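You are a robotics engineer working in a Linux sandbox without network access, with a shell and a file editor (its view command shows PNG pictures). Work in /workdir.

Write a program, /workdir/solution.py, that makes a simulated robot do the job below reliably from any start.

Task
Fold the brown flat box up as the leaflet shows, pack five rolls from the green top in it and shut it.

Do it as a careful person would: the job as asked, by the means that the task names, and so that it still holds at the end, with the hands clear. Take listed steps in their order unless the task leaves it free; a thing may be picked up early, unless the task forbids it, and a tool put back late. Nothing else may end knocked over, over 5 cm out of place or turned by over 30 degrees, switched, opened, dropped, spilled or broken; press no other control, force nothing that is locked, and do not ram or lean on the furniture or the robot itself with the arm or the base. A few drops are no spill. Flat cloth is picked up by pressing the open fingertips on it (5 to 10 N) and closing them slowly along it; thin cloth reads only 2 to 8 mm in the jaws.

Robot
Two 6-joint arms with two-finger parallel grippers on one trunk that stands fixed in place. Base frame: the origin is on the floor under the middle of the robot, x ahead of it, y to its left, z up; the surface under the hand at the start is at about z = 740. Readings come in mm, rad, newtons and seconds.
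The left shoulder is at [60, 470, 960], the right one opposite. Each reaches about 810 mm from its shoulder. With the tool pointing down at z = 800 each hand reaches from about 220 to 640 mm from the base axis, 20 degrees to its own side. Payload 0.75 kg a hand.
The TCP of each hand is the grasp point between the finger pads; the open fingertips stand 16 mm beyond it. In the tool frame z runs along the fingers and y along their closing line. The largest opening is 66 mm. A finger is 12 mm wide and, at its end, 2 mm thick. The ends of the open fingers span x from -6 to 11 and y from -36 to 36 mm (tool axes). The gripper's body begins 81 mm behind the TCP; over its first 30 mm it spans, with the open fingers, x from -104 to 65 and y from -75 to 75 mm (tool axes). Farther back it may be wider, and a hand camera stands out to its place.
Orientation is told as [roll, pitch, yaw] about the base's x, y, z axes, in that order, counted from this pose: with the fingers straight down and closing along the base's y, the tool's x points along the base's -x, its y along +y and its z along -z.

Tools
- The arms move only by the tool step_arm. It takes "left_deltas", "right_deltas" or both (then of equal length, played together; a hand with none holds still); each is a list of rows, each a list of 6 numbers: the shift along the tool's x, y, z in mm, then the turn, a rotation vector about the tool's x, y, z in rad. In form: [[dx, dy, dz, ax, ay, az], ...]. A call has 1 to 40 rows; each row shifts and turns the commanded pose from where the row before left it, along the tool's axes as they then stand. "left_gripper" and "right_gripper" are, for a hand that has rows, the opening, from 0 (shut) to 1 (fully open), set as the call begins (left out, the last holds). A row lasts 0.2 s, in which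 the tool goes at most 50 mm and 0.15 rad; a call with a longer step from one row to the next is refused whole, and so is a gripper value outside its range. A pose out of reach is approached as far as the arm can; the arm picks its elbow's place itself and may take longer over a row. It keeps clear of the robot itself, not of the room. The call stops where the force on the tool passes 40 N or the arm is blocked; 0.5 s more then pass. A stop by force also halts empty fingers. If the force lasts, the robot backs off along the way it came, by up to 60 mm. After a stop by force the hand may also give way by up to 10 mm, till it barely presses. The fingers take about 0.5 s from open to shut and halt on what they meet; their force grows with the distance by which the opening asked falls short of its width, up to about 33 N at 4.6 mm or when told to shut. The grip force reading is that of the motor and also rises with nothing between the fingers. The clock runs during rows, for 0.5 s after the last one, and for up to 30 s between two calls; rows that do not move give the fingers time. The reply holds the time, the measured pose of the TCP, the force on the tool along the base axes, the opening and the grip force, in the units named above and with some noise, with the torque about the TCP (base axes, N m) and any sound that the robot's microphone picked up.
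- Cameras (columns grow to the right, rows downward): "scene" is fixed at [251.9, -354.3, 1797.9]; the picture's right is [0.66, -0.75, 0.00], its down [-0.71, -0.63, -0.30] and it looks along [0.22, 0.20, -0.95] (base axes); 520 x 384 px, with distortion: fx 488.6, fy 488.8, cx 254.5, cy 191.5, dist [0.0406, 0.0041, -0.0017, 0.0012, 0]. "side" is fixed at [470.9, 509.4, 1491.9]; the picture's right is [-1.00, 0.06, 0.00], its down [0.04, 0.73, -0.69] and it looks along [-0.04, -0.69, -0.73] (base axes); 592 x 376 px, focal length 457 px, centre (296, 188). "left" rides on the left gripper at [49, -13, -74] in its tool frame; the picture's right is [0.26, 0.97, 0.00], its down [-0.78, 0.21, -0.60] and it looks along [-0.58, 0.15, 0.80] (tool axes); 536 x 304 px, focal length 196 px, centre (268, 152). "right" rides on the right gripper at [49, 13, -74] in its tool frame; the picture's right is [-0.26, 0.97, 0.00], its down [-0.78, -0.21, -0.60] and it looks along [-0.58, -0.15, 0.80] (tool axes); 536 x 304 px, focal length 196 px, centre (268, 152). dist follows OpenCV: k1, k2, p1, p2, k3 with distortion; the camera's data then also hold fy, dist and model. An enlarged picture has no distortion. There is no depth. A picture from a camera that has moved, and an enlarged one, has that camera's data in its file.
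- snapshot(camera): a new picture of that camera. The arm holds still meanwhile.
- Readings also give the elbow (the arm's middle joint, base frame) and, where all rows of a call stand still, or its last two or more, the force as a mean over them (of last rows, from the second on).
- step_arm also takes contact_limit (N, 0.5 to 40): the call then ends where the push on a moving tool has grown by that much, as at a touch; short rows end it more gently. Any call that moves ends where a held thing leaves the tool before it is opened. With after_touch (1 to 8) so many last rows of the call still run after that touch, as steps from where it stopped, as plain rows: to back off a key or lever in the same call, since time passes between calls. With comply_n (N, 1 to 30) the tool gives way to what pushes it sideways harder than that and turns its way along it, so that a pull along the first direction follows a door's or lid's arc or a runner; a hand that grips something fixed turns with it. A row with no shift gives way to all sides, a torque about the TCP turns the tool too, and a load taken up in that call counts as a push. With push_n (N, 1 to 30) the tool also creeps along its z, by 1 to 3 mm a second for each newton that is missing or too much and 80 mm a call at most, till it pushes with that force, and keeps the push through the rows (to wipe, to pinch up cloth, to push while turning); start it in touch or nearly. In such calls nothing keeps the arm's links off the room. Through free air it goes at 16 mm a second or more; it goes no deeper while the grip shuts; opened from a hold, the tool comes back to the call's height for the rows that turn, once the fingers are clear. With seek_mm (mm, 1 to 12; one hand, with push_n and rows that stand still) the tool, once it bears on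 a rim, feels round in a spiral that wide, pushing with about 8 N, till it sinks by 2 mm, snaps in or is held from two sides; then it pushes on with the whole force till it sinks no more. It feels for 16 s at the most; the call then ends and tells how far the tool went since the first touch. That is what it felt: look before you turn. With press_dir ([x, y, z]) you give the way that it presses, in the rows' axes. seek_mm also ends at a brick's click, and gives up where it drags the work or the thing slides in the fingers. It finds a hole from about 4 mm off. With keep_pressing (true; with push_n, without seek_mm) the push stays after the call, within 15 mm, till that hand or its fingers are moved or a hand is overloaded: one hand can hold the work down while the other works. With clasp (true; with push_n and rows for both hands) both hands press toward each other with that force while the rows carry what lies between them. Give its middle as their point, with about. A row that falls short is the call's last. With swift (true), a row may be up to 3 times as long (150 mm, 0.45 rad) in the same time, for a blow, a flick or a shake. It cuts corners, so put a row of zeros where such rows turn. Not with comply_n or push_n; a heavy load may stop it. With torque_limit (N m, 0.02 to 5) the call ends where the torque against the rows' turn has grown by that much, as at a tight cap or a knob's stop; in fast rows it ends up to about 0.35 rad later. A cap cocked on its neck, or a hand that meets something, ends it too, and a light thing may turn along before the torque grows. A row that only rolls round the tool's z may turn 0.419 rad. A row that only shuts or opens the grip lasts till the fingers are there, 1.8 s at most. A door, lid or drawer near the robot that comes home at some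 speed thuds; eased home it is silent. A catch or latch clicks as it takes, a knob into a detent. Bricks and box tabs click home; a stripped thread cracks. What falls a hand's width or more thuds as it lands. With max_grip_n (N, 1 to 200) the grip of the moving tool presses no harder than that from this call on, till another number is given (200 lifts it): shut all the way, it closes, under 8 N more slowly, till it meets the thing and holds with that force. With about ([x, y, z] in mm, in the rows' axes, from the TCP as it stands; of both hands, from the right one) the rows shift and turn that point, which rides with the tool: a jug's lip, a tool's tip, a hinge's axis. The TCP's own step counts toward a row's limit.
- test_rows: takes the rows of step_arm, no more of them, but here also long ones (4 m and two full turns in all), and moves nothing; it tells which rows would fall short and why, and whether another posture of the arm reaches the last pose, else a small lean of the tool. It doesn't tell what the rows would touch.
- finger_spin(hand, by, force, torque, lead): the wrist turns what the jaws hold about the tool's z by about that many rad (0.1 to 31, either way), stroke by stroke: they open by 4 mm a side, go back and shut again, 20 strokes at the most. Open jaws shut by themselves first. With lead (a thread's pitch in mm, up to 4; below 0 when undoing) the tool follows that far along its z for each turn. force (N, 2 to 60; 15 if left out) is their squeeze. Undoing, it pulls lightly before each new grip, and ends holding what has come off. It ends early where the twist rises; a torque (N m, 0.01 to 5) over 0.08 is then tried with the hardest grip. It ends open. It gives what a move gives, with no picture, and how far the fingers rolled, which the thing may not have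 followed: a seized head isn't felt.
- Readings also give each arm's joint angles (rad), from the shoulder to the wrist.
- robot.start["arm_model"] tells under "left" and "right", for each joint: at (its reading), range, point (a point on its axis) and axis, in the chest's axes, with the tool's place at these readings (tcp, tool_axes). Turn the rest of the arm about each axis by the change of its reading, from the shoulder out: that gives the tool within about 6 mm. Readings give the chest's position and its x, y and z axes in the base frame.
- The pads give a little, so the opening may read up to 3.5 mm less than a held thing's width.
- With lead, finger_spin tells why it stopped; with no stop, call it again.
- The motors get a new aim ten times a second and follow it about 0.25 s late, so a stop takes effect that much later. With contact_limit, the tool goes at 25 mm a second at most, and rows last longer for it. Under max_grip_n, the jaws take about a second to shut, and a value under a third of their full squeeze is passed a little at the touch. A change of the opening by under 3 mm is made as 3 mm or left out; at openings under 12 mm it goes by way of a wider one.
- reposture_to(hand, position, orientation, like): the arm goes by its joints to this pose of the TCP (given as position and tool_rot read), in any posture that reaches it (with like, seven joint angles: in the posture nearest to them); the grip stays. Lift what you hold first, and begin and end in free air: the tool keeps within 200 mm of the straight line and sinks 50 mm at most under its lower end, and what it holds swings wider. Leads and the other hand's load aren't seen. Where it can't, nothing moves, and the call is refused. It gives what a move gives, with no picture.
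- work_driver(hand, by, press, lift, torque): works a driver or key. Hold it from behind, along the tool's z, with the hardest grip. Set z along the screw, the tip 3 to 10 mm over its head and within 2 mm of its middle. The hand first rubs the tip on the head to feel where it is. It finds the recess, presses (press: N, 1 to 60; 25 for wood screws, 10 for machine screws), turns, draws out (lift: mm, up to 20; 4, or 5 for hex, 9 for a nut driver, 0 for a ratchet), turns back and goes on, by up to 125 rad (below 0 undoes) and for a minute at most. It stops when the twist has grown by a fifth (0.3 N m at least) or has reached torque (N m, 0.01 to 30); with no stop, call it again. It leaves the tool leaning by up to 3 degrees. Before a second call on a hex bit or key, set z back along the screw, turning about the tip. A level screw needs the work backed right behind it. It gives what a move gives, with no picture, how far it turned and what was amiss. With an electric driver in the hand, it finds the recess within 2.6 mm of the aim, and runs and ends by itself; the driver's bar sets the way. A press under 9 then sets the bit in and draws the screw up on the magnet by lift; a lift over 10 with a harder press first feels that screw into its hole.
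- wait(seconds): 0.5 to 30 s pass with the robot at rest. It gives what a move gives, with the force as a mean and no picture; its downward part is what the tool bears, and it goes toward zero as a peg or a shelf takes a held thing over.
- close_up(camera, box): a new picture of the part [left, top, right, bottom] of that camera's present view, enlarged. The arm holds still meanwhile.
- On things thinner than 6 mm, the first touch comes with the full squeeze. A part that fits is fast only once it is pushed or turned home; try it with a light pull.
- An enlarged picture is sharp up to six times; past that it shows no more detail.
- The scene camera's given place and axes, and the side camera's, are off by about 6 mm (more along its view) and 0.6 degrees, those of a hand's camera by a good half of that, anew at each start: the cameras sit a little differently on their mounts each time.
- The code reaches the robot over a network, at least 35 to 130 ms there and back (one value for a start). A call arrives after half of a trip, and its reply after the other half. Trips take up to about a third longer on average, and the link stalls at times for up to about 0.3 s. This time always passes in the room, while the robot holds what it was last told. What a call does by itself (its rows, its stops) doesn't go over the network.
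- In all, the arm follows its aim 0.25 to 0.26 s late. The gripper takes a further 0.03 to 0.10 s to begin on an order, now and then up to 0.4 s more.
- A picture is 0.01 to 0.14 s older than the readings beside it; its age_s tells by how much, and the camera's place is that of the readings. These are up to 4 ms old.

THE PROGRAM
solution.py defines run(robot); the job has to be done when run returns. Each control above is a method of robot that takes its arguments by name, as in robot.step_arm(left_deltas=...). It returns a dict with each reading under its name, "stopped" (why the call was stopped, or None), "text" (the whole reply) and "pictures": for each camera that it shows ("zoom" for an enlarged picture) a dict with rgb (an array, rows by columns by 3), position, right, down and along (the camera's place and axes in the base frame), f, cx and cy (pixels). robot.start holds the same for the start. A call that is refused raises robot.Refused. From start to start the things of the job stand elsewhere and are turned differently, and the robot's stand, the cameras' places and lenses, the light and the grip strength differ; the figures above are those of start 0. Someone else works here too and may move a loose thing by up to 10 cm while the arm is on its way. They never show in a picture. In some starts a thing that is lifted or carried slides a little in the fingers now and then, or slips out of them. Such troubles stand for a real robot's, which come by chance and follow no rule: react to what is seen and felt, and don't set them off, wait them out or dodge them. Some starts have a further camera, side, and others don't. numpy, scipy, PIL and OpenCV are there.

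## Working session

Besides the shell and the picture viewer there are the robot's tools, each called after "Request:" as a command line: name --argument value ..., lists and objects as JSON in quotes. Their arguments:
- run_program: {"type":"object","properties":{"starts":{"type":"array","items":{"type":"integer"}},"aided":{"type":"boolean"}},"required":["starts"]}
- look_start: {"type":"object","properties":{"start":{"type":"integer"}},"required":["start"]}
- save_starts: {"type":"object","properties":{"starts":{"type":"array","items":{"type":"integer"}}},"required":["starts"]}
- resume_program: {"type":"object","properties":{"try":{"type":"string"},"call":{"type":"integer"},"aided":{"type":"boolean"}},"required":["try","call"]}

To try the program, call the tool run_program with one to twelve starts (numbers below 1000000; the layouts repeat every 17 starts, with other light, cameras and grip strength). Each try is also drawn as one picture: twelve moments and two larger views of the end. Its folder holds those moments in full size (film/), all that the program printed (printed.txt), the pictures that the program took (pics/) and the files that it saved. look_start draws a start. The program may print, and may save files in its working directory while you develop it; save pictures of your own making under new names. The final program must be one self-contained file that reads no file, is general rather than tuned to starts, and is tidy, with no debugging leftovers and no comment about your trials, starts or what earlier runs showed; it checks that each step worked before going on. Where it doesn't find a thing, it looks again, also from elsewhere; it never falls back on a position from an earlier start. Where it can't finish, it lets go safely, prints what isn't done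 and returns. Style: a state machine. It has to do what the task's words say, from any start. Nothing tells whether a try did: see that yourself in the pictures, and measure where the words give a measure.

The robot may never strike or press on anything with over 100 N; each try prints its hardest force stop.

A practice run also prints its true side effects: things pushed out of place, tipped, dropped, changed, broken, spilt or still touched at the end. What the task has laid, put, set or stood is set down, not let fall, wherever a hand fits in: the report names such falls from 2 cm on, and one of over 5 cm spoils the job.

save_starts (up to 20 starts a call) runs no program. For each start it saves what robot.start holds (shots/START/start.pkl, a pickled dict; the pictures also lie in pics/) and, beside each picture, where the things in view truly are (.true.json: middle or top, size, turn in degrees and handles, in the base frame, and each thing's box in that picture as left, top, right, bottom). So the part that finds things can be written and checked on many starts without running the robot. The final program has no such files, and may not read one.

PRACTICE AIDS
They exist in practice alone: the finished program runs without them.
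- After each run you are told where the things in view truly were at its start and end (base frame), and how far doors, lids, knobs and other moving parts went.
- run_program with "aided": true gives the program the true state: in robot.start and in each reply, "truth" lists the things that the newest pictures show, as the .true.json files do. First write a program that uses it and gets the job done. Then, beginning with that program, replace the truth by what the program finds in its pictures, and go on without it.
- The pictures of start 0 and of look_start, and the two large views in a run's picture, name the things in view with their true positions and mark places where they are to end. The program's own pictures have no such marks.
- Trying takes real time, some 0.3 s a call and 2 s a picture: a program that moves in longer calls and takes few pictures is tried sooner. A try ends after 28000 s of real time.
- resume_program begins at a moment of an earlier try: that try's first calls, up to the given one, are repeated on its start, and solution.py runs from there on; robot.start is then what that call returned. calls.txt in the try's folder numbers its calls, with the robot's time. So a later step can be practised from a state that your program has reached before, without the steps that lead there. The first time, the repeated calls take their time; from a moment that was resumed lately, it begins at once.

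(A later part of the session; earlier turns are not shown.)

```bash
cd /workdir && ls && wc -l src/*.py && cat src/5_moves.py
```

```text
build.py
dev
ed.py
l.sh
last.sh
lip.sh
lk.py
lock.sh
mock.py
mock_extra.py
p.sh
passes.py
pics
r.sh
runs
seg.sh
shots
shut.sh
solution.py
src
src_070
src_082
src_101
src_103
src_115
start0
sum.sh
tmp
v.sh
   268 src/1_geometry.py
   373 src/2_vision.py
   119 src/3_world.py
   236 src/4_rig.py
   208 src/5_moves.py
   839 src/6_job.py
   118 src/dev.py
     8 src/x1.py
  2169 total
# ----------------------------------------------------------------------------------------------------------- moves

PRESSED = -0.5
MOST_ROLL = 47
PAD_SLOPE = 5.0
BACK_SLOPE = 24.7
FLAP_ALONG = {"near side": 0, "far side": -45, "near wing": -227, "far wing": -245, "tuck": 0, "rim": 0}


def up(mm):
    return shift(0, 0, mm)


def span(length, pin, fold, roll):
    """With the inner fingertip `pin` before the crease: the opening at which the outer finger meets the flap, and
    how far up its pad the flap's edge is."""
    over = length * sin(fold - roll) - pin * sin(roll) - HALF * cos(roll)
    if fold - roll > 90 - PAD_SLOPE:
        return (pin * sin(fold) + HALF + HALF * cos(fold)) / sin(fold - roll), over
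    reach = (length * cos(fold) + pin) * cos(roll) + (length * sin(fold) - HALF) * sin(roll)
    return reach + HALF * sin(fold - roll) - sin(PAD_SLOPE) * over, over


def rest_after(fold):
    """Where a crease springs back to from a fold."""
    return max(0.59 * (fold - 15), 0.0)


class FlapPass:
    """One pass of one hand over a flap: the inner finger pins the card, the outer one rolls the flap up and over."""

    def __init__(self, across, name):
        self.across, self.hand, self.name = across, across.hand, name
        self.length = FLAP_LENGTH[name]
        self.start = max(self.hand.world.fold(name), 0.0)
        extent = span(self.length, 0, self.start, 0)[0]
        self.pin = min(61 - extent, 12 if self.start < 8 else 0.8 * self.length)
        self.width = min(extent + self.pin + 5, OPEN)
        self.roll = np.interp(self.start, (6, 10, 30), (-2.4, -1.5, 1))

    def over(self, height=None):
        if height is None:
            height = max(self.length * sin(self.start) + 14, 30)
        return self.across.inner(vec(-self.pin, 0, height), self.roll, self.width)

    def lean(self):
        """The lean along the crease that keeps the wrist from lying straight as the hand rolls."""
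        def bend(lean):
            poses = (self.across.inner(vec(-20, 0, 30), roll, 2, lean) for roll in range(25, 53, 7))
            return min(0.4, *(0 if (q := joints_for(self.hand.name, pose)) is None else q[4] for pose in poses))
        return max((0, 10, -10), key=lambda lean: bend(lean) - abs(lean) * 1e-3)

    def draw_in(self):
        """Draws the outer fingertip along the top against the flap's edge, so that the inner one lands as far from
        the crease as the jaws allow. If it stood on the rim, the lip would bend at its second crease instead."""
        hand, at = self.hand, self.across.side * self.width / 2

        def pose(height):
            return self.across.outer(vec(self.width - self.pin, 0, height - HALF), -6.5, self.width)

        down = hand.plan([pose(0)], 3, 0.05) + hand.plan([pose(-1)], 0.5, 0.1, 5, at)
        self.pin += 9
        hand.send(down + hand.plan([pose(-1)], 2, 0.1, 5, at))

    def land(self):
        hand = self.hand
        at = -self.across.side * self.width * np.interp(self.start, (6, 10, 30), (0.25, 0.45, 0.5))
        hand.move([self.over()], settle=1)
        hand.move([self.over(5)], step=15, settle=2, tolerance=0.8)
        if self.name == "rim":
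            self.draw_in()
            if self.start < 6:
                self.roll, at = -3.6, 0.0
        hand.send(hand.plan([self.over(0)], 4, 0.1)
                  + hand.plan([self.over(PRESSED)], 0.3, 0.1, 14, at))
        if not 21 < hand.force < 28:
            hand.push([self.over(PRESSED)], press=np.clip(39 - hand.force, 4, 24), at=at)

    def fold(self, last):
        """Folds the flap toward `last` as far as this hold allows; gives how far that is."""
        hand, across, length, start = self.hand, self.across, self.length, self.start
        side, lean = across.side, self.lean()
        outward = unit((across.frame[:3, 3] - SHOULDER[hand.name])[:2]) @ across.frame[:2, 0]
        press = min(hand.press, 14) + np.interp(outward, (-0.7, 0, 0.7), (-2, 1, 5))
        tip, pin, pull, first = self.pin, self.pin, 0.0, []
        if start < 38:
            hand.set_width(self.width - 14, rows=1, grip=8)
            tip, pin, pull = -across.inner_tip()[0], hand.width + 0.5 - span(length, 0, start, 0)[0], 3.0
            first = hand.plan([across.inner(vec(-tip - pull, 0, PRESSED), self.roll, hand.width)], 2, 0.025,
                              press, -side * hand.width / 4)
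        over = span(length, pin, start, 0)[1]
        most = next((roll for roll in range(MOST_ROLL, 20, -3)
                     if spare_reach(hand.name, across.inner(vec(-tip - 6, 0, 0), roll, 15, lean)) > 12), 20)
        rolls = np.linspace(0, most, 48)
        folds = [a + min(math.degrees(math.asin(min((over + pin * sin(a) + HALF * cos(a)) / length, 1))), 80)
                 for a in rolls]
        end = last if folds[-1] - most > 43 else min(folds[-1], last)
        pad = most + PAD_SLOPE
        while span(length, pin, end, most)[0] < 3 or (
                end > 140 and (length * cos(end) + pin) * cos(pad) + (length * sin(end) - HALF) * sin(pad) < 0):
            end -= 1

        def at(fold):
            roll = np.interp(fold, folds, rolls)
            width = span(length, pin, fold, roll)[0]
            point = vec(-tip - pull * (1 + min((fold - start) / 40, 1)), 0, PRESSED)
            return across.inner(point, roll, width, lean * np.clip((roll - 12) / 20, 0, 1)), width

        stops = np.linspace(start, end, math.ceil((end - start) / 22) + 1)
        for a, b in zip(stops, stops[1:]):
            width, press = at(b)[1], max(press - max(hand.force - 30, 0) - 1.5 * (a > 60), 6)
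            path = hand.plan([at(fold)[0] for fold in np.linspace(a, b, 4)[1:]], 4, 0.035 if a < 25 else 0.06,
                             press, -side * width / 2)
            try:
                hand.send(first + path, max(width - (6 if b < 100 else 1.5), 0), 9 if b < 70 else 13)
            except Setback:
                end = (a + b) / 2
                break
            first = []
        tip, pull = -across.inner_tip()[0], 0.0
        hand.push([at(end)[0]], press=4, at=-side * hand.width / 2)
        back = max(rest_after(end), start) - 6
        for fold in np.linspace(end, back, math.ceil((end - back) / 24) + 1)[1:]:
            pose, width = at(fold)
            hand.push([pose], width + 1, FULL_GRIP, step=8, twist=0.1, press=3, at=-side * width / 2)
        hand.send(hand.plan([up(3) @ pose], 2, 0.1) + hand.plan([up(length + 14) @ pose], 25, 0.1))
        return end


FINGERTIP = np.array([(x, y, 0) for x in (-4.65, 4.65) for y in (0, 3.1)])


def ear_pose(hand, name, fold, width=20.0, gap=0.0):
    """One fingertip low on the outer face of an ear that stands at this fold, leaning away from the other hand."""
    s, e = (1 if "far" in name else -1), (1 if "front" in name else -1)
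    box, ear = hand.world.box(), panel_frames({PANELS[name][0]: 77, name: fold})[name]
    point, normal = apply(ear, vec(118.5 * s, 126 * e, -HALF)), -ear[:3, 2]
    lean = turn_deg(EY, s * np.interp(fold, (20, 70, 140), (5, 0, -16)))
    pose = within_reach(hand.name, box @ about(point, lean) @ pointing(point, -90 * e, 24, 180), 19)
    if pose is None:
        raise Setback(f"the {name} is out of reach")
    clear = (-(FINGERTIP * (1, -s * e, 1)) @ (inverse(box) @ pose)[:3, :3].T @ normal).max()
    aside = box[:3, :3] @ (normal * clear + s * gap * EX)
    return frame(pos=aside) @ pose @ shift(0, s * e * width / 2, 0)


def ear_view(name):
    """Where a hand looks at an ear from, in the box's frame."""
    s, e = (1 if "far" in name else -1), (1 if "front" in name else -1)
    return pointing(vec(50 * s - 20, 125 * e, 100), -75 * e, 10)


def lip_point(front, lip, r, off=0.0):
    """A point on the outer face of the rim and inner wall, r from the rim's crease (the front crease's frame)."""
    return (WALL * xz(front) + RIM * xz(front + min(0.75 * lip, 90)) + (r - RIM) * xz(front + lip)
            + (HALF + off) * xz(front + lip - 90))


def front_folds(front, lip):
    rim = min(0.75 * lip, 82)
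    return {"front": front, "rim": rim, "inner": lip - rim}


def side_pose(box, name, r, fold, out=0.0, lift=0.0):
    """The right hand astride a side wall, r from its crease, leaning to the back."""
    s = 1 if "far" in name else -1
    tip = vec(s * (106.5 + r * cos(fold) + out), -25, r * sin(fold) + lift)
    return box @ about(tip, turn_deg(EY, s * (90 - fold))) @ pointing(tip, 90, 25, 180)


def paddle(across, back, lid, at=134.0, width=OPEN):
    """The back of the inner finger under the lid, `at` from its crease."""
    roll = -45
    end = WALL * xz(back) + LID * xz(back + lid) + HALF * xz(back + lid - 90)
    tip = end - (LID - at) * xz(max(back + lid, 90 + BACK_SLOPE + roll))
    return across.inner(tip + 3.1 * xz(roll) * np.clip((160 - back - lid) / 50, 0, 1), roll, width)


def poke(across, y, z, roll=-50):
    """Shut fingertips that come from before the front wall, at a point of the box's middle plane."""
    return across.inner(vec(y - 81.6, 0, z - HALF) + 3.1 * xz(roll), roll, 0)


def tuck_face(rise, fold, r, off=0.0):
    """y and z of a point on the tuck flap's outer face, with the lid risen by an angle from shut."""
    way = rise - fold
    return (vec(-81.6 + LID * cos(rise), 54.2 + LID * sin(rise)) + r * vec(cos(way), sin(way))
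            + (HALF + off) * vec(-sin(way), cos(way)))


def roll_hold(hand, point, tilt, others, floor=TABLE_Z, fits=None):
    """The pose in which a hand, so much tilted, has a roll with its fingers clear of the other rolls, or None."""
    if np.linalg.norm(point - SHOULDER[hand][:2]) > 600 + HAND * sin(tilt):
        return None
    outward = bearing(point - SHOULDER[hand][:2])
    for toward in outward + np.array(sorted(range(-85, 91, 5), key=abs)):
        pose = pointing(vec(*point, floor + 13), toward, tilt) @ shift(0, 0, 6)
        fingers = apply(pose, [(TIP[0], side * 39, 8) for side in (1, -1)])[:, :2]
        if (all(np.linalg.norm(fingers - other, axis=1).min() > ROLL_RADIUS + 15 for other in others)
                and (fits is None or fits(pose)) and all(is_handy(hand, up(z) @ pose) for z in (0, 65))):
            return pose
    return None


def clear_of_walls(box, pose):
    """Whether the open fingers stay off the walls of the box as the tool comes straight down to a pose."""
    fingers = apply(inverse(box) @ pose, [finger_section(side, 62, back) for side in (1, -1) for back in (0, 25, 48)])
    return (np.abs(fingers[..., 0]) < 106).all() and (np.abs(fingers[..., 1] + 2.5) < 75).all()
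```

```bash
cd /workdir && cat src/6_job.py | sed -n 1,430p
```

```text
# ------------------------------------------------------------------------------------------------------------- job

PARKED = {"left": frame(DOWN, (300, 430, 1000)), "right": frame(DOWN, (300, -600, 1000))}
SIDES_PLACE = on_table(420, -255)
FOLDING_PLACE = on_table(395, -85)
ROLL_AREA = (220, -260), (700, 340)
ROLL_SEATS = ((48, -43), (-48, -43), (48, 37), (-48, 37), (0, -3))
EARS = {end: [f"{side} {end} ear" for side in ("near", "far")] for end in ("back", "front")}
EAR_SWEEP = 168
LOCKING_HOLD = -57
OVER_ROLLS, OVER_WALLS = 27, 62
LID_FLAPS = {"near wing": (93, 165), "far wing": (93, 165), "tuck": (55, 125)}
LOCKED = {**front_folds(90, 180), "near side": 89, "far side": 89, "near front ear": 90, "far front ear": 90}
OPEN_FRONTS = [front_folds(front, lip) for front in range(0, 67, 6) for lip in range(0, 73, 8)]
OPEN_FRONTS += [{"front": front, "rim": rim, "inner": inner}
                for front in range(30, 67, 6) for rim in (20, 36, 50) for inner in (44, 56, 68)]
FRONT_OPTIONS = OPEN_FRONTS + [front_folds(90, 180)]
LOCK_OPTIONS = [{**LOCKED, **option, "near side": 76, "far side": 76} for option in OPEN_FRONTS] + [LOCKED]
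LIP_OPTIONS = [{"rim": rim, "inner": inner} for rim in range(30, 81, 10) for inner in range(10, 81, 10)]
LID_GUESSES = [{"back": back, "lid": lid} for back, lid in ((0, 0), (24, 0), (45, 15), (52, 47), (88, 90))]
LID_OPTIONS = [{"back": back, "lid": lid} for back in range(0, 91, 6) for lid in range(0, 97, 6)]


def options_for(name):
    return [{name: fold} for fold in range(0, 101, 3)]


class Job:
    """The state machine. Each state does one step, checks it and gives the next state."""

    def __init__(self, robot):
        self.robot, self.world = robot, World()
        self.left, self.right = (Hand(name, robot, self.world) for name in ("left", "right"))
        self.left.other, self.right.other = self.right, self.left
        self.scene = View("scene", robot.start["pictures"]["scene"])
        self.rolls, self.green, self.packed = [], None, []
        self.pinning, self.packing_place = None, None

    # ---- looking

    def park(self, *hands):
        for hand in hands or (self.left, self.right):
            if apart(hand.goal, PARKED[hand.name])[0] > 20:
                hand.travel(PARKED[hand.name], OPEN, above=230)

    def scene_view(self, points=None):
        """A picture from the scene camera, enlarged to the part that holds the points if there are any."""
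        if points is None:
            picture = self.robot.snapshot(camera="scene")["pictures"]["scene"]
        else:
            self.scene.pose = self.world.camera(self.scene)
            at = self.scene.project(points)
            part = np.clip([*at.min(0), *at.max(0)], 0, [*self.scene.size] * 2)
            picture = self.robot.close_up(camera="scene", box=[int(v) for v in part])["pictures"]["zoom"]
        view = View("scene", picture)
        view.pose = self.world.camera(view)
        return view

    def box_view(self):
        return self.scene_view(apply(self.world.box(), level_grid((-190, -360), (191, 221), 20, 40).reshape(-1, 3)))

    def locate(self, yaws, guesses=({},)):
        """Finds the box anywhere in the scene camera's picture, with the best of some guesses at its folds."""
        self.park()
        view = self.scene_view()
        near = self.world.x[:2] if self.world.x[:2].any() else vec(450, -200)
        found = [(*find_box(view, {**self.world.folds(), **guess}, near, yaws), guess) for guess in guesses]
        place, quality, guess = max(found, key=lambda entry: entry[1])
        if quality < 0.3:
            raise Setback("the box is not in the picture")
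        for index, (value, sigma) in enumerate(zip(place, (20, 20, 0.06))):
            self.world.reset(index, value, sigma)
        self.world.expect(guess, 8)
        self.world.see(view)

    def observe(self, hand, options=(), slack=4.0, earlier=()):
        """Looks at the box with a hand's camera; it may have slid by about `slack` since the last look."""
        self.world.loosen(slack, slack / 4)
        view = hand.look()
        if not (self.world.see(view, options, 12, earlier) or self.world.see(view, options, 40, earlier)):
            raise Setback("the box does not look as expected")
        return view

    def look_from(self, hand, pose, options=(), slack=4.0, above=110, earlier=()):
        pose = within_reach(hand.name, pose)
        if pose is None:
            raise Setback("the box is out of reach")
        hand.travel(pose, OPEN, above)
        return self.observe(hand, options, slack, earlier)

    def calibrate(self, hand, centre, views):
        """Looks at the box in several postures, which tells how far off the arm's joints read."""
        for offset, toward, tilt, spin in views:
            tip = apply(self.world.box(), centre) + offset
            back = unit((SHOULDER[hand.name] - tip) * (1, 1, 0))
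            while spare_reach(hand.name, pointing(tip, toward, tilt, spin)) < 20:
                tip = tip + 10 * back
            self.look_from(hand, pointing(tip, toward, tilt, spin), slack=0.3)

    def list_rolls(self):
        """Finds the rolls on the green top and maps where the top is free."""
        self.park()
        grid = level_grid(*ROLL_AREA, 5, TABLE_Z)
        views = [self.scene_view(grid[::10, ::10].reshape(-1, 3))]
        self.left.travel(pointing(vec(500, 230, TABLE_Z + 220)), OPEN)
        views.append(self.left.look())
        self.rolls, green = [], np.zeros(grid.shape[:2], bool)
        for view in views:
            if len(self.rolls) + len(self.packed) < ROLLS:
                self.rolls += [roll for roll in find_rolls(view, *ROLL_AREA) if not self.in_box(roll)
                               and all(np.linalg.norm(roll - other) > 45 for other in self.rolls)]
            card, seen = view.from_above(view.card, grid)
            green |= (card < -0.3) & seen
        for roll in self.rolls:
            green |= np.linalg.norm(grid[..., :2] - roll, axis=2) < ROLL_RADIUS + 14
        green = cv2.morphologyEx(green.astype(np.uint8), cv2.MORPH_CLOSE, np.ones((3, 3), np.uint8))
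        margin = 5 * cv2.distanceTransform(green, cv2.DIST_L2, 5)
        self.green = [grid[margin > least][:, :2] for least in (ROLL_RADIUS + 10, ROLL_RADIUS - 2)]

    def rolls_in_box(self):
        view = self.look_from(self.left, self.world.box() @ pointing(vec(-40, 85, 125), -70, 5))
        middle = self.world.x[:2]
        return [roll for roll in find_rolls(view, middle - 110, middle + 110, TABLE_Z + CARD, 1.0)
                if self.in_box(roll)]

    def box_is_at(self, place, mm, degrees):
        return np.less(apart(self.world.box(), place), (mm, degrees)).all()

    def in_box(self, point):
        return (np.abs(apply(inverse(self.world.box()), vec(*point, 0))[:2]) < (106, 81)).all()

    # ---- holding and shifting the box

    def pin(self, hand):
        """Holds the base down with a hand's open fingertips, leaning away from the other hand."""
        if self.pinning is hand:
            return
        self.unpin()
        end = -1 if hand is self.right else 1

        def pose(height):
            return self.world.box() @ pointing(vec(0, 68 * end, height + 2.3), -90 * end, 28, 180)

        hand.other.travel(self.world.box() @ pointing(vec(0, -200 * end, 110), 90 * end, 20))
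        hand.travel(pose(90), 46, settle=1, tolerance=3)
        hand.move([pose(10)], step=25, settle=1)
        self.pinning = hand
        hand.send(hand.plan([pose(2)], 4, 0.1) + hand.plan([pose(1)], 0.3, 0.1, 22))

    def unpin(self):
        hand, self.pinning = self.pinning, None
        if hand:
            start = hand.goal
            hand.send(hand.plan([up(5) @ start], 2, 0.1) + hand.plan([up(95) @ start], 30, 0.1))

    def drag_blank(self):
        """Shifts and turns the flat blank, with the fingertips pressed on it, until its near side lies handy."""
        hand = self.right
        for _ in range(4):
            turned = on_table(*self.world.x[:2], np.clip(self.world.x[2], -0.15, 0.5))
            nearest = apply(turned, np.vstack(list(CORNERS.values())))[:, 0].min()
            by = max(266 - apply(turned, vec(-160, 0, 0))[0], min(200 - nearest, 0))
            askew = apart(turned, self.world.box())[1] > 9
            if -30 < by < 10 and not askew:
                return

            def pose(height, k=0.0):
                held = pointing(vec(0, -230 if askew else -40, height))
                return between(self.world.box(), shift(by, 0, 0) @ turned, k) @ held

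            self.look_from(hand, pose(70))
            hand.move([pose(10)], step=20)
            hand.send(hand.plan([pose(2)], 4, 0.1) + hand.plan([pose(1)], 0.5, 0.1, 10)
                      + hand.plan([pose(1, k) for k in (0.3, 0.6, 1)], 12, 0.05, 10)
                      + hand.plan([pose(5, 1)], 2, 0.1) + hand.plan([pose(70, 1)], 30, 0.1))
            self.locate(self.world.x[2] + np.radians(np.arange(-60, 61, 4)))

    def bring(self, goal, mm=14, degrees=4):
        """Slides the box by its near side wall until it stands at the goal."""
        hand = self.right
        for _ in range(3):
            if self.box_is_at(goal, mm, degrees):
                return
            self.unpin()
            self.park(self.left)
            across, fold = Across(hand, "near side"), max(self.world.fold("near side"), 84)

            def pose(width, lift=0.0):
                return up(lift) @ across.middle(36 * xz(fold) - HALF * EZ, fold - 90, width)

            hand.travel(pose(40, 45), 40)
            self.observe(hand)
            hand.move([pose(40)], step=15, settle=1)
            hand.push([pose(2)], 0)
            start = self.world.box()
            path = [between(start, goal, k) @ inverse(start) @ pose(2, 1.5) for k in np.linspace(0, 1, 6)]
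            hand.push(path + [up(-1.5) @ path[-1]], step=20, twist=0.06)
            self.world.moved_to(goal)
            hand.set_width(40, rows=1)
            hand.move([pose(40, 70)])
            self.observe(hand, slack=8)
        raise Setback("the box does not come to its place")

    def hold_front(self, along, lean, height=14):
        """Takes the locked front wall in the left hand's jaws."""
        hand = self.left
        across = Across(hand, "front", along, lean)
        hand.travel(across.middle(vec(-3.5, 0, 75), 0, 36), 36)
        self.observe(hand)
        hand.move([across.middle(vec(-3.5, 0, height), 0, 36)], step=15, settle=1)
        hand.set_width(0)
        if not 5 < hand.width < 14:
            raise Setback("the front wall is not in the jaws")

    def let_front_go(self):
        self.left.push([self.left.goal] * 2, 34, FULL_GRIP)
        self.left.move([up(65) @ self.left.goal])

    # ---- folding

    def measure_flap(self, across, name):
        """Gives a flap's fold, seen from high up outside its crease and from inside."""
        views = []
        for out, height, back, slack in ((50, 190, 50, 12), (-55, 110, 60, 0.5)):
            pose = across.middle(vec(out, 0, height), 0, OPEN) @ shift(back, 0, 0)
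            views.append(self.look_from(across.hand, pose, options_for(name), slack, earlier=views))
        return self.world.fold(name)

    def fold_flap(self, name, enough, last):
        """Folds a flap over with the right hand, pass by pass, until it stays up by itself."""
        hand, reached = self.right, 0.0
        for _ in range(10):
            across = Across(hand, name, FLAP_ALONG[name])
            if self.measure_flap(across, name) >= enough - (6 if reached > last - 5 else 0):
                return
            work = FlapPass(across, name)
            hand.move([work.over(70), work.over()], work.width)
            self.observe(hand, slack=0.5)
            work = FlapPass(across, name)
            work.land()
            reached = work.fold(last)
            self.world.expect({name: max(rest_after(reached), work.start)}, 10)
            self.world.expect({part: max(self.world.fold(part), 0) for part in carried_by([name]) - {name}}, 1.5)
        raise Setback(f"the {name} does not stay up")

    def sweep_ear(self, hand, name):
        """Turns an ear in, far past its place. The finger pushes low, so that the side wall doesn't give instead."""
        def pose(fold):
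            return ear_pose(hand, name, fold)

        astride = ear_pose(hand, name, 0, OPEN, 32)
        hand.travel(up(65) @ astride, OPEN)
        self.observe(hand, slack=1)
        hand.move([up(10) @ ear_pose(hand, name, 0, OPEN, 32)], step=20, settle=1, tolerance=2)
        hand.push([ear_pose(hand, name, 0, gap=6)], 20, step=4, settle=1)
        for folds in np.split(np.linspace(0, EAR_SWEEP, 18), 6):
            hand.push([pose(fold) for fold in folds], step=6)
        hand.push([pose(EAR_SWEEP + 6)], step=8)
        hand.push([pose(fold) for fold in np.linspace(EAR_SWEEP, 75, 6)] + [up(75) @ pose(75)], step=15)
        self.world.expect({name: 85, PANELS[name][0]: 72}, 6)

    def turn_ears_in(self, hand, end):
        self.bring(FOLDING_PLACE, 20, 6)
        self.pin(hand.other)
        for name in EARS[end]:
            for _ in range(3):
                if self.world.fold(name) > 72:
                    break
                self.sweep_ear(hand, name)
                self.look_from(hand, self.world.box() @ ear_view(name), options_for(name))
            else:
                raise Setback(f"the {name} does not stay in")

    def look_at_front(self):
        """Gives the folds of the front wall and of its lip, the rim with the inner wall."""
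        across = Across(self.left, "front")
        self.look_from(self.left, across.outer(vec(75, 0, 120), -5) @ shift(45, 0, 0), FRONT_OPTIONS)
        return max(self.world.fold("front"), 0), max(self.world.fold("rim") + self.world.fold("inner"), 0)

    def lift_front(self, front, lip):
        """Goes under the raised lip and carries the front wall upright."""
        hand = self.left
        across = Across(hand, "front")

        def outer(point):
            return across.outer(point, -35)

        depth = min((lip_point(front, lip, 57.5)[2] - 2) / sin(50), 32)
        path = [lip_point(front + b, l, 57.5) - depth * xz(max(front + b + l, 50)) for b, l in ((0, lip), (0, 35), (5, 50))]
        hand.travel(outer(path[0] + vec(45, 0, 25)), OPEN)
        hand.move([outer(path[0] + vec(20, 0, 1)), outer(path[0] + vec(4, 0, 0))], step=10, settle=1)
        rise = ((10, 45, 20), (20, 42, 14), (35, 38, 14), (50, 36, 14), (65, 36, 14), (80, 36, 14), (94, 36, 14))
        path += [lip_point(*stage) for stage in rise if stage[0] > front + 5]
        hand.push([outer(point) for point in path], step=5)
        back = lip_point(70, 30, 14), lip_point(50, 25, 14), lip_point(45, 22, 14, 25), lip_point(45, 22, 70, 45)
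        hand.push([outer(point) for point in back], step=10)
        self.world.expect(front_folds(40, 24), 10)
        self.world.expect({name: self.world.fold(name) - 5 for name in ("near side", "far side")}, 6)

    def hold_side(self, name, press=0):
        """Takes a side wall in the right hand's jaws and holds it a little past upright."""
        hand, box = self.right, self.world.box()
        hand.travel(side_pose(box, name, 30, 90, 9, 45), 48, above=90)
        hand.move([side_pose(box, name, 30, 90, 9)], step=15, settle=1)
        hand.push([side_pose(box, name, 30, 90, 4)] + [side_pose(box, name, 30, 94)] * 2, 0)
        if press:
            hand.push([side_pose(box, name, 29.5, 94)], step=0.2, press=press)

    def let_side_go(self, name):
        hand, box = self.right, self.world.box()
        hand.push([side_pose(box, name, 30, 92)])
        hand.set_width(30, rows=1)
        hand.move([side_pose(box, name, 30, 90, 0, 50)])

    def roll_lip_over(self):
        """Pushes the front wall up against the ears, turns its lip inward and sets the sides upright."""
        hand = self.left
        across, lip = Across(hand, "front", -35, -10), self.world.fold("rim") + self.world.fold("inner")

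        def pose(point, roll, width):
            return across.inner(point + 3 * xz(roll), roll, width)

        def fold_to(stages, width):
            hand.push([pose(lip_point(b, l, 33), roll, width) for b, l, roll in stages], width,
                      step=4, settle=1, tolerance=2)

        hand.travel(pose(vec(140, 0, 45), -42, 4), 4, above=150)
        self.unpin()
        self.hold_side("near side", press=7)
        if lip < 60:
            hand.move([pose(vec(122, 0, 22), -42, 4)], step=15, settle=1)
            hand.push([pose(vec(90, 0, 24), -42, 4), pose(lip_point(30, lip, 33), -42, 4)], step=6)
            fold_to(((45, lip, -44), (65, max(lip, 25), -42), (85, max(lip, 30), -36)), 4)
            fold_to(((92, max(lip, 40), -32), (92, 60, -30)), 50)
            fold_to(((92, 82, -28),), 50)
        else:
            hand.move([across.outer(vec(140, 0, 40), -42), across.outer(vec(70, 0, 24), -42)], OPEN, step=15, settle=1)
            hand.push([across.outer(vec(1, 0, 28), -42)], step=4, settle=1)
            hand.push([across.outer(vec(1, 0, 36), -28, 46)], 46, step=4)
        self.let_side_go("near side")
        self.hold_side("far side")
        self.let_side_go("far side")
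        self.world.expect({**LOCKED, **front_folds(90, 82)}, 3)
        self.observe(self.right, LIP_OPTIONS)

    def push_lip_down(self):
        """Leads the inner wall down to the front wall; where its edge jams, the jaws are rolled to lift it."""
        hand = self.left
        across, press = Across(hand, "front", LOCKING_HOLD), 3.0

        def lead(fold, roll, r):
            point = lip_point(90, fold, r) + 3 * xz(roll) * np.clip((150 - fold) / 40, 0, 1)
            top = vec(HALF, 0, WALL) - point
            width = max(top[0] / cos(roll), top @ xz(roll - PAD_SLOPE))
            pose = across.inner(point, roll, width, np.interp(roll, (-20, 0), (-10, -22)))
            hand.push([pose], width if fold < 180 else 0, FULL_GRIP, step=4, twist=0.06, press=press,
                      at=-across.side * width / 2 * (fold < 150))
            return np.clip(press + 0.35 * (hand.pose[2, 3] - pose[2, 3]), -2, 9)

        def squeeze():
            width = max(hand.width + 6, 16)
            hand.push([across.inner(vec(-3.5 - width / 2, 0, 18), 0, width, -22)], width, twist=0.06, settle=1,
                      tolerance=4)
            hand.set_width(0, rows=3)

        for stage in ((92, -25, 36), (112, -20, 37), (130, -14, 38), (145, -8, 39), (160, -3, 40), (180, 0, 40)):
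            press = lead(*stage)
        squeeze()
        for _ in range(2):
            if hand.width > 13:
                for stage in ((154, 6, 50), (160, 14, 52), (180, 14, 52)):
                    press = lead(*stage)
                squeeze()
        if hand.width > 13:
            raise Setback("the inner wall does not come to the front wall")

    def press_tabs_home(self):
        """Presses on the ridge of the two front walls while the left hand works them, until the tabs click."""
        hand = self.right

        def pose(y, z):
            return self.world.box() @ pointing(vec(88, y + 0.6, z + 0.5), 90, 26, 202)

        def on_ridge():
            return hand.pose[2, 3] > pose(80, 51)[2, 3]

        self.world.expect(LOCKED, 0.5)
        self.world.expect({"rim": 70, "inner": 110}, 4)
        for y in (79, 82, 76):
            self.look_from(hand, pose(66, 100), slack=8)
            hand.move([pose(y, 63)], 0, step=6, settle=3, tolerance=1.5)
            hand.send(hand.plan([pose(y, 57)], 1.5, 0.1) + hand.plan([pose(y, 56)], 0.3, 0.1, 6))
            for z, press in ((55, 15), (54.7, 19), (54.4, 22)):
                if on_ridge() and self.clicks < 2:
                    with contextlib.suppress(Setback):
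                        hand.push([pose(y, z)], step=0.15, press=press)
                if on_ridge() and self.clicks < 2:
                    self.work_walls()
            hand.drop_plans()
            hand.move([hand.pose @ shift(0, 0, -back) for back in (2, 4, 60)], step=15)
            if self.clicks >= 2:
                break
        hand.move([pose(20, 115)])

    def work_walls(self):
        """Rolls the jaws that hold the two front walls, which drags the inner one down, and takes a new grip."""
        hand, held = self.left, self.left.goal
        for roll in (6, 12):
            hand.push([about(held[:3, 3], turn_deg(self.world.box()[:3, 0], roll)) @ held], twist=0.03, press=4)
            if self.clicks >= 2:
                return
        hand.push([hand.goal] * 2, 20)
        hand.push([held], twist=0.08)
        hand.set_width(0, rows=3)

    @property
    def clicks(self):
        return self.left.clicks + self.right.clicks

    # ---- lid

    def swing_lid_up(self, across, low):
        """Goes under the open lid and carries it over the upright back wall."""
        hand = self.right
        hand.move([paddle(across, low, 0, width=20)], step=16)
        rise = [stage for stage in ((25, 4), (33, 7), (42, 9), (52, 11), (62, 12), (72, 12), (82, 12), (90, 13))
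                if stage[0] > low + 5]
        hand.push([paddle(across, *stage, width=np.interp(stage[0], (25, 55), (20, OPEN))) for stage in rise], OPEN,
                  step=14)
        for stages in (((22, 122), (29, 100), (35, 76)), ((40, 58), (46, 53))):
```

```bash
cd /workdir && cat src/6_job.py | sed -n 430,840p
```

```text
        for stages in (((22, 122), (29, 100), (35, 76)), ((40, 58), (46, 53))):
            hand.push([paddle(across, 90, lid, at) for lid, at in stages], step=8, settle=1)

    def push_back_wall_up(self, across, back, lid):
        """Sets the back wall upright under a lid that is folded already, and slides one finger up onto the lid."""
        hand = self.right
        path = [across.inner(44 * xz(fold) + 4.5 * EX, -45, 20) for fold in np.linspace(back - 30, 91, 6)]
        hand.move([shift(*across.frame[:3, 0] * 50) @ path[0], path[0]], step=25, settle=1)
        hand.push(path, step=5, settle=1)
        hand.push([across.inner(vec(3, 0, WALL + 2), -45, 20)], step=3)
        for at, width in ((8, 20), (22, 35), (36, 50), (50, OPEN)):
            hand.push([paddle(across, 90, lid + 4, at, width)], width, step=5)

    def lower_lid(self, across, rise):
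        """Presses the lid down, as hard as its wings need, until it is open by this angle; gives the angle reached."""
        hand, goal, press = self.right, paddle(across, 90, 90 - rise, 48), self.right.press
        fingertip = TIP - across.side * OPEN / 2 * EY
        for _ in range(4):
            hand.push([goal], step=3, press=press, at=-across.side * OPEN / 2)
            miss = (apply(hand.pose, fingertip) - apply(goal, fingertip)) @ across.frame[:3, :3] @ xz(90 - rise)
            if miss < 1.5 or press >= 18:
                break
            press = min(press + 0.6 * miss, 18)
        return rise + math.degrees(miss / 48)

    def tuck_in(self, front, behind, rise):
        """Holds the tuck flap bent in while the lid comes down, until its end is behind the front wall."""
        hand, tuck = self.left, self.world.fold("tuck")
        hand.move([poke(front, 115, 50), poke(front, 115, 105), poke(front, *tuck_face(rise, tuck, 32, 10))],
                  step=15, settle=1)
        for folds in ((tuck, 80, 100), (118,)):
            hand.push([poke(front, *tuck_face(rise, fold, 32)) for fold in folds], step=6, settle=1)
        for aim, fold, r in ((20, 118, 30), (16, 114, 27), (12, 108, 22)):
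            rise = max(self.lower_lid(behind, aim), 12)
            hand.push([poke(front, *tuck_face(rise, fold, r))], step=4)
        hand.move([poke(front, 100, 68), poke(front, 130, 100)], step=15)

    # ---- rolls

    def hold_for(self, hand, point, tilt, others):
        """The pose in which a hand has a roll at a point of the top or of the box, or None."""
        if not self.in_box(point):
            return roll_hold(hand.name, point, tilt, others)
        return roll_hold(hand.name, point, tilt, others, TABLE_Z + CARD,
                         lambda pose: clear_of_walls(self.world.box(), pose))

    def plan_carry(self, hand, roll, spots, others):
        """The least tilted poses to take a roll and to put it on the first of the spots within reach, or None."""
        for tilt in range(0, 41, 4):
            take = self.hold_for(hand, roll, tilt, others)
            for spot in () if take is None else spots:
                put = self.hold_for(hand, spot, tilt, others)
                if put is not None:
                    return take, put, spot
        return None

    def carry(self, hand, roll, spots, others):
        """Takes a roll, carries it no higher than it must and sets it down on one of the spots; gives that spot."""
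        aimed = None
        for _ in range(5):
            plan = self.plan_carry(hand, roll, spots, others)
            if plan is None:
                raise Setback("a roll cannot be carried to its place")
            take, put, spot = plan
            if aimed is not None and np.linalg.norm(roll - aimed) < 20:
                break
            hand.travel(up(55 if self.in_box(roll) else 45) @ take, OPEN, above=100)
            seen = [found for found in find_rolls(hand.look(), roll - 110, roll + 110, take[2, 3] - 23, 1.0)
                    if all(np.linalg.norm(found - other) > 25 for other in others)]
            if not seen:
                raise Setback("a roll is not where it was")
            aimed, roll = roll, min(seen, key=lambda found: np.linalg.norm(found - roll))
        else:
            raise Setback("a roll does not stay where it is")
        hand.move([up(22) @ take], settle=1, tolerance=2)
        hand.move([take], step=15, settle=1)
        hand.set_width(0)
        if not 48 < hand.width < 57:
            raise Setback("the roll is not in the jaws")
        high = up(hand.pose[2, 3] - take[2, 3])
        hand.taken_at, put = high @ take, high @ put
        if self.in_box(spot) and not self.in_box(roll):
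            self.lift_over_wall(hand, put, spot)
        else:
            hand.travel(up(OVER_ROLLS) @ put, above=OVER_ROLLS + 23, settle=1, tolerance=2)
        self.set_down(hand, put)
        return spot

    def lift_over_wall(self, hand, put, spot):
        """Brings a roll low up to the box, sees that the box is still there and lifts the roll over the front wall."""
        box = self.world.box()
        local = apply(inverse(box), vec(*spot, 0))

        def pose(y, z):
            return frame(pos=box[:3, :3] @ vec(-0.4 * local[0], y - local[1], z)) @ put

        hand.travel(pose(145, OVER_ROLLS), above=OVER_ROLLS + 23)
        view = self.box_view()
        if outline_clash(view, self.world.box_in(view), panel_frames(self.world.folds())) > 0.5:
            raise Setback("the box has been moved")
        over = [pose(140, OVER_WALLS - 8), pose(130, OVER_WALLS), pose(12, OVER_WALLS), pose(12, OVER_ROLLS)]
        hand.move(over + [up(OVER_ROLLS) @ put], step=40, settle=1, tolerance=2)

    @staticmethod
    def set_down(hand, pose):
        hand.move([up(1) @ pose], step=15, settle=1)
        if hand.pose[2, 3] > pose[2, 3] + 11:
            raise Setback("something is in the roll's way")
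        hand.taken_at, held = None, hand.width > 46
        hand.set_width(60, rows=1)
        hand.move([up(70) @ pose])
        if not held:
            raise Setback("the roll has slipped from the jaws")

    def shift_roll(self, hand, index, allowed, cost):
        """Carries a roll low over the top to the best of the allowed spots that is free."""
        others = self.rolls[:index] + self.rolls[index + 1:]
        spots = [spot for area in self.green for spot in sorted(filter(allowed, area), key=cost)
                 if all(np.linalg.norm(spot - other) > 63 for other in others)]
        self.rolls[index] = self.carry(hand, self.rolls[index], spots, others)

    @staticmethod
    def is_aside(point, margin=0):
        return (point - margin > (270, 165)).all() and np.linalg.norm(point - SHOULDER["left"][:2]) + margin < 650

    def put_rolls_aside(self):
        """Brings all rolls on the top to the left, off the place where the box is folded and near the left hand."""
        for index in sorted(range(len(self.rolls)), key=lambda i: -self.rolls[i][1]):
            if self.is_aside(self.rolls[index]):
                continue
            left, right = (np.linalg.norm(self.rolls[index] - SHOULDER[name][:2]) for name in ("left", "right"))
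            if left > max(right, 680):
                self.park(self.left)
                self.shift_roll(self.right, index, lambda spot: spot[0] > 330,
                                lambda spot: np.linalg.norm(spot - (380, -10)))
                self.park(self.right)
            self.shift_roll(self.left, index, lambda spot: self.is_aside(spot, 12),
                            lambda spot: 5 * abs(spot[1] - 210) + spot[0])

    # ---- states

    def survey(self):
        self.locate(np.radians(np.arange(-180, 180, 4)))
        self.calibrate(self.right, vec(0, -70, 0), (((-60, -50, 115), 80, 0, 0), ((-20, 70, 95), 110, 20, -90),
                                                    ((-100, 40, 95), -140, 18, -130)))
        self.park(self.right)
        self.calibrate(self.left, vec(0, 150, 0), (((-20, 90, 115), -80, 20, 0), ((-90, 70, 95), -60, 15, -45),
                                                   ((20, 70, 90), -70, 35, 50)))
        return "clear"

    def clear(self):
        for _ in range(3):
            self.list_rolls()
            if len(self.rolls) < ROLLS:
                raise Setback(f"only {len(self.rolls)} rolls are to be seen")
            if all(self.is_aside(roll) for roll in self.rolls):
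                return "near_side"
            self.put_rolls_aside()
        raise Setback("the rolls do not stay aside")

    def near_side(self):
        self.park(self.left)
        if self.world.fold("near side") < 30:
            self.drag_blank()
        self.fold_flap("near side", 78, 148)
        return "far_side"

    def far_side(self):
        self.bring(SIDES_PLACE)
        self.fold_flap("far side", 78, 148)
        return "lip"

    def lip(self):
        self.bring(SIDES_PLACE, 35, 12)
        self.fold_flap("rim", 20, 64)
        return "back_ears"

    def back_ears(self):
        self.turn_ears_in(self.right, "back")
        return "front_ears"

    def front_ears(self):
        self.turn_ears_in(self.left, "front")
        return "front_wall"

    def front_wall(self):
        self.bring(FOLDING_PLACE, 30, 10)
        for _ in range(4):
            front, lip = self.look_at_front()
            if lip > 150:
                self.unpin()
                self.right.travel(self.world.box() @ pointing(vec(88, -60, 110), 90, 24, 180))
                self.hold_front(LOCKING_HOLD, -22)
                return "lock"
            if front > 26:
                return "lip_over"
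            self.pin(self.right)
            self.lift_front(front, max(lip, 15))
        raise Setback("the front wall does not stay up")

    def lip_over(self):
        self.roll_lip_over()
        self.push_lip_down()
        return "lock"

    def lock(self):
        if self.clicks < 2:
            self.press_tabs_home()
        self.let_front_go()
        front, lip = self.look_at_front()
        if front < 84 or lip < 150 or self.clicks < 2:
            raise Setback("the front wall has not locked")
        self.world.expect(LOCKED, 1)
        return "lid_flaps"

    def lid_flaps(self):
        self.park(self.left)
        for name, (enough, last) in LID_FLAPS.items():
            if self.world.fold(name) < enough - 6:
                self.bring(on_table(418, -110), 60 if name != "near wing" or self.world.x[0] > 408 else 8, 10)
                self.fold_flap(name, enough, last)
        return "to_rolls"

    def to_rolls(self):
        if self.packing_place is None:
            self.packing_place = on_table(395, min([60] + [roll[1] - 148 for roll in self.rolls]))
        if self.box_is_at(self.packing_place, 40, 12):
            return "back_wall"
        if self.world.x[1] < -60:
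            self.bring(FOLDING_PLACE, 50, 10)
            self.right.travel(self.world.box() @ pointing(vec(0, -220, 110), 90, 20), OPEN)
        self.hold_front(-40, -22, 30)
        start, held = self.world.box(), self.left.goal
        self.left.push([up(1) @ between(start, self.packing_place, k) @ inverse(start) @ held for k in (0.3, 0.6, 1)],
                       step=15, settle=1)
        self.world.moved_to(self.packing_place)
        self.let_front_go()
        self.observe(self.left)
        if not self.box_is_at(self.packing_place, 30, 10):
            raise Setback("the box does not come to the rolls")
        return "back_wall"

    def back_wall(self):
        for _ in range(3):
            if self.look_at_lid()[0] > 15:
                self.park(self.right)
                return "pack"
            self.crease_back()
        raise Setback("the lid does not stay off the top")

    def crease_back(self):
        """Tips the empty box forward, goes under the lid and raises it once, so that it stays off the top."""
        left, right = self.left, self.right
        self.hold_front(0, 0)
        across, box, held = Across(right, "back"), self.world.box(), left.goal
        right.travel(across.inner(vec(250, 0, 40), -45, 20), 20, above=150)

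        def tipped(angle):
            return box @ about(vec(0, 83, 0), turn_deg(-EX, angle)) @ inverse(box) @ held

        left.push([tipped(angle) for angle in (5, 10, 17)], twist=0.06)
        right.push([paddle(across, back, lid, width=20) for back, lid in ((14, 0), (20, 2), (25, 4))], step=16)
        left.push([tipped(angle) for angle in (12, 6, 0)], twist=0.06, press=3)
        rise = (33, 7), (42, 9), (52, 11), (62, 12), (72, 12), (80, 12)
        right.push([paddle(across, back, lid, width=20) for back, lid in rise], step=14)
        right.push([paddle(across, back, lid, width=20) for back, lid in rise[-2::-1] + ((22, 3), (12, 0))]
                   + [across.inner(vec(260, 0, 45), -45, 20)], step=20)
        self.let_front_go()
        self.world.expect({"back": 24, "lid": 0}, 8)

    def look_at_lid(self):
        """Gives the folds of the back wall and of the lid."""
        self.look_from(self.right, self.world.box() @ pointing(vec(-150, -170, 200), 20, 5), LID_OPTIONS, above=200)
        return self.world.fold("back"), self.world.fold("lid")

    def pack(self):
        for _ in range(ROLLS + 3):
            inside = self.rolls_in_box()
            seats = {seat: apply(self.world.box(), vec(*seat, 0))[:2] for seat in ROLL_SEATS}
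            self.packed = [seat for seat in self.packed if any(np.linalg.norm(seats[seat] - roll) < 14 for roll in inside)]
            if len(self.packed) == ROLLS:
                return "shut"
            strays = [roll for roll in inside if all(np.linalg.norm(seats[seat] - roll) >= 14 for seat in self.packed)]
            if not (strays or self.rolls):
                self.list_rolls()
            if not (strays or self.rolls):
                raise Setback("a roll is missing")
            seat = next(seat for seat in ROLL_SEATS if seat not in self.packed)
            for roll in strays or self.rolls:
                others = [other for other in inside + self.rolls if other is not roll]
                if self.plan_carry(self.left, roll, [seats[seat]], others):
                    break
            self.rolls = [other for other in self.rolls if other is not roll]
            self.carry(self.left, roll, [seats[seat]], others)
            self.packed.append(seat)
        raise Setback("the rolls do not stay in their places")

    def shut(self):
        back, lid = self.look_at_lid()
        if lid < 25 and not self.box_is_at(self.packing_place, 45, 15):
            return "to_rolls"
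        front, behind = Across(self.left, "front"), Across(self.right, "back")
        self.look_from(self.left, poke(front, 125, 80, -35))
        self.left.move([poke(front, 100, 42), poke(front, 83, 42)], 0, step=12, settle=1)
        self.right.travel(behind.inner(vec(260, 0, 45), -45, 20), 20, above=200)
        if lid < 25:
            self.swing_lid_up(behind, back + 0.7 * lid - 9)
        else:
            self.push_back_wall_up(behind, back, lid)
        for rise in (36, 30, 25):
            reached = self.lower_lid(behind, rise)
        if reached > 33:
            raise Setback("the lid's wings do not go in")
        self.tuck_in(front, behind, reached)
        for rise in (7, 3):
            self.lower_lid(behind, rise)
        off = paddle(behind, 90, 84, 48)
        self.right.send(self.right.plan([off], 1, 0.1) + self.right.plan([off @ shift(0, 0, -70)], 20, 0.1))
        self.world.expect({"back": 88, "lid": 90, "tuck": 88, "near wing": 88, "far wing": 88,
                           "near back ear": 90, "far back ear": 90}, 2)
        return "check"

    def check(self):
        hand = self.left

        def pose(height):
            return self.world.box() @ pointing(vec(0, 55, height), 0, 0, 90)

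        self.park(self.right)
        for least in (-9, 3, 6):
            self.look_from(hand, self.world.box() @ pointing(vec(-30, 150, 110), -70, 10), LID_OPTIONS)
            gap = 180 - self.world.fold("back") - self.world.fold("lid")
            if gap > 14:
                break
            if gap < least:
                self.park()
                return "done"
            hand.travel(pose(100), 50)
            hand.move([pose(90)], step=10, settle=1)
            hand.push([pose(60), pose(54)], step=4, press=2 + max(least, 0), settle=2)
            hand.send(hand.plan([pose(60)], 2, 0.1) + hand.plan([pose(110)], 25, 0.1))
        raise Setback("the lid does not stay shut")

    def let_go(self):
        """Sets down what is carried, opens both hands and lifts them clear."""
        self.pinning = None
        for hand in (self.left, self.right):
            hand.drop_plans()
            back, hand.taken_at = hand.taken_at, None
            if back is not None and hand.width > 46:
                hand.travel(up(30) @ back, above=90)
                self.set_down(hand, back)
            elif hand.pose[2, 3] < TABLE_Z + 130:
                hand.set_width(min(max(hand.width + 12, 30), OPEN), grip=FULL_GRIP)
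                hand.move([hand.pose @ shift(0, 0, -75)], step=15)

    def recover(self, unsure):
        """Lets go, finds the box again and measures the folds that were being worked on."""
        self.let_go()
        guesses = LID_GUESSES if LID_OPTIONS in unsure else [{}]
        self.locate(self.world.x[2] + np.radians(np.arange(-45, 46, 3)), guesses)
        if unsure:
            view = self.box_view()
            for options in unsure:
                self.world.see(view, options, reach=24)


Step = collections.namedtuple("Step", "words retry unsure")
STEPS = {
    "survey": Step("finding the box", "survey", []),
    "clear": Step("putting the rolls aside", "clear", []),
    "near_side": Step("folding up the near side", "near_side", [options_for("near side")]),
    "far_side": Step("folding up the far side", "far_side", [options_for("far side")]),
    "lip": Step("creasing the front wall's lip", "lip", [FRONT_OPTIONS]),
    "back_ears": Step("turning in the back ears", "back_ears", [options_for(ear) for ear in EARS["back"]]),
    "front_ears": Step("turning in the front ears", "front_ears", [options_for(ear) for ear in EARS["front"]]),
    "front_wall": Step("folding up the front wall", "front_wall", [FRONT_OPTIONS]),
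    "lip_over": Step("folding the lip over", "front_wall", [LOCK_OPTIONS]),
    "lock": Step("locking the front wall", "front_wall", [LOCK_OPTIONS]),
    "lid_flaps": Step("folding the lid's flaps", "lid_flaps", [options_for(flap) for flap in LID_FLAPS]),
    "to_rolls": Step("bringing the box to the rolls", "to_rolls", []),
    "back_wall": Step("creasing the back wall", "back_wall", [LID_OPTIONS]),
    "pack": Step("packing the rolls", "to_rolls", []),
    "shut": Step("shutting the lid", "shut", [LID_OPTIONS, options_for("tuck")]),
    "check": Step("pressing the lid home", "shut", [LID_OPTIONS, options_for("tuck")]),
}
TRIES = 6


def run(robot, job=None, state="survey"):
    job = job or Job(robot)
    setbacks, failed = collections.Counter(), None
    while state != "done" and max(setbacks.values(), default=0) < TRIES:
        try:
            if failed:
                job.recover(STEPS[failed].unsure)
            failed = None
            state = getattr(job, state)()
        except (Setback, robot.Refused) as trouble:
            failed = failed or state
            print(f"Setback in {STEPS[failed].words}: {trouble}")
            setbacks[failed] += 1
            state = STEPS[failed].retry
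    if state == "done":
        print("The box is folded, packed with five rolls and shut.")
        return
    with contextlib.suppress(Setback, robot.Refused):
        job.let_go()
        job.park()
    print("Not done:", ", ".join(step.words for step in list(STEPS.values())[list(STEPS).index(state):]))
```

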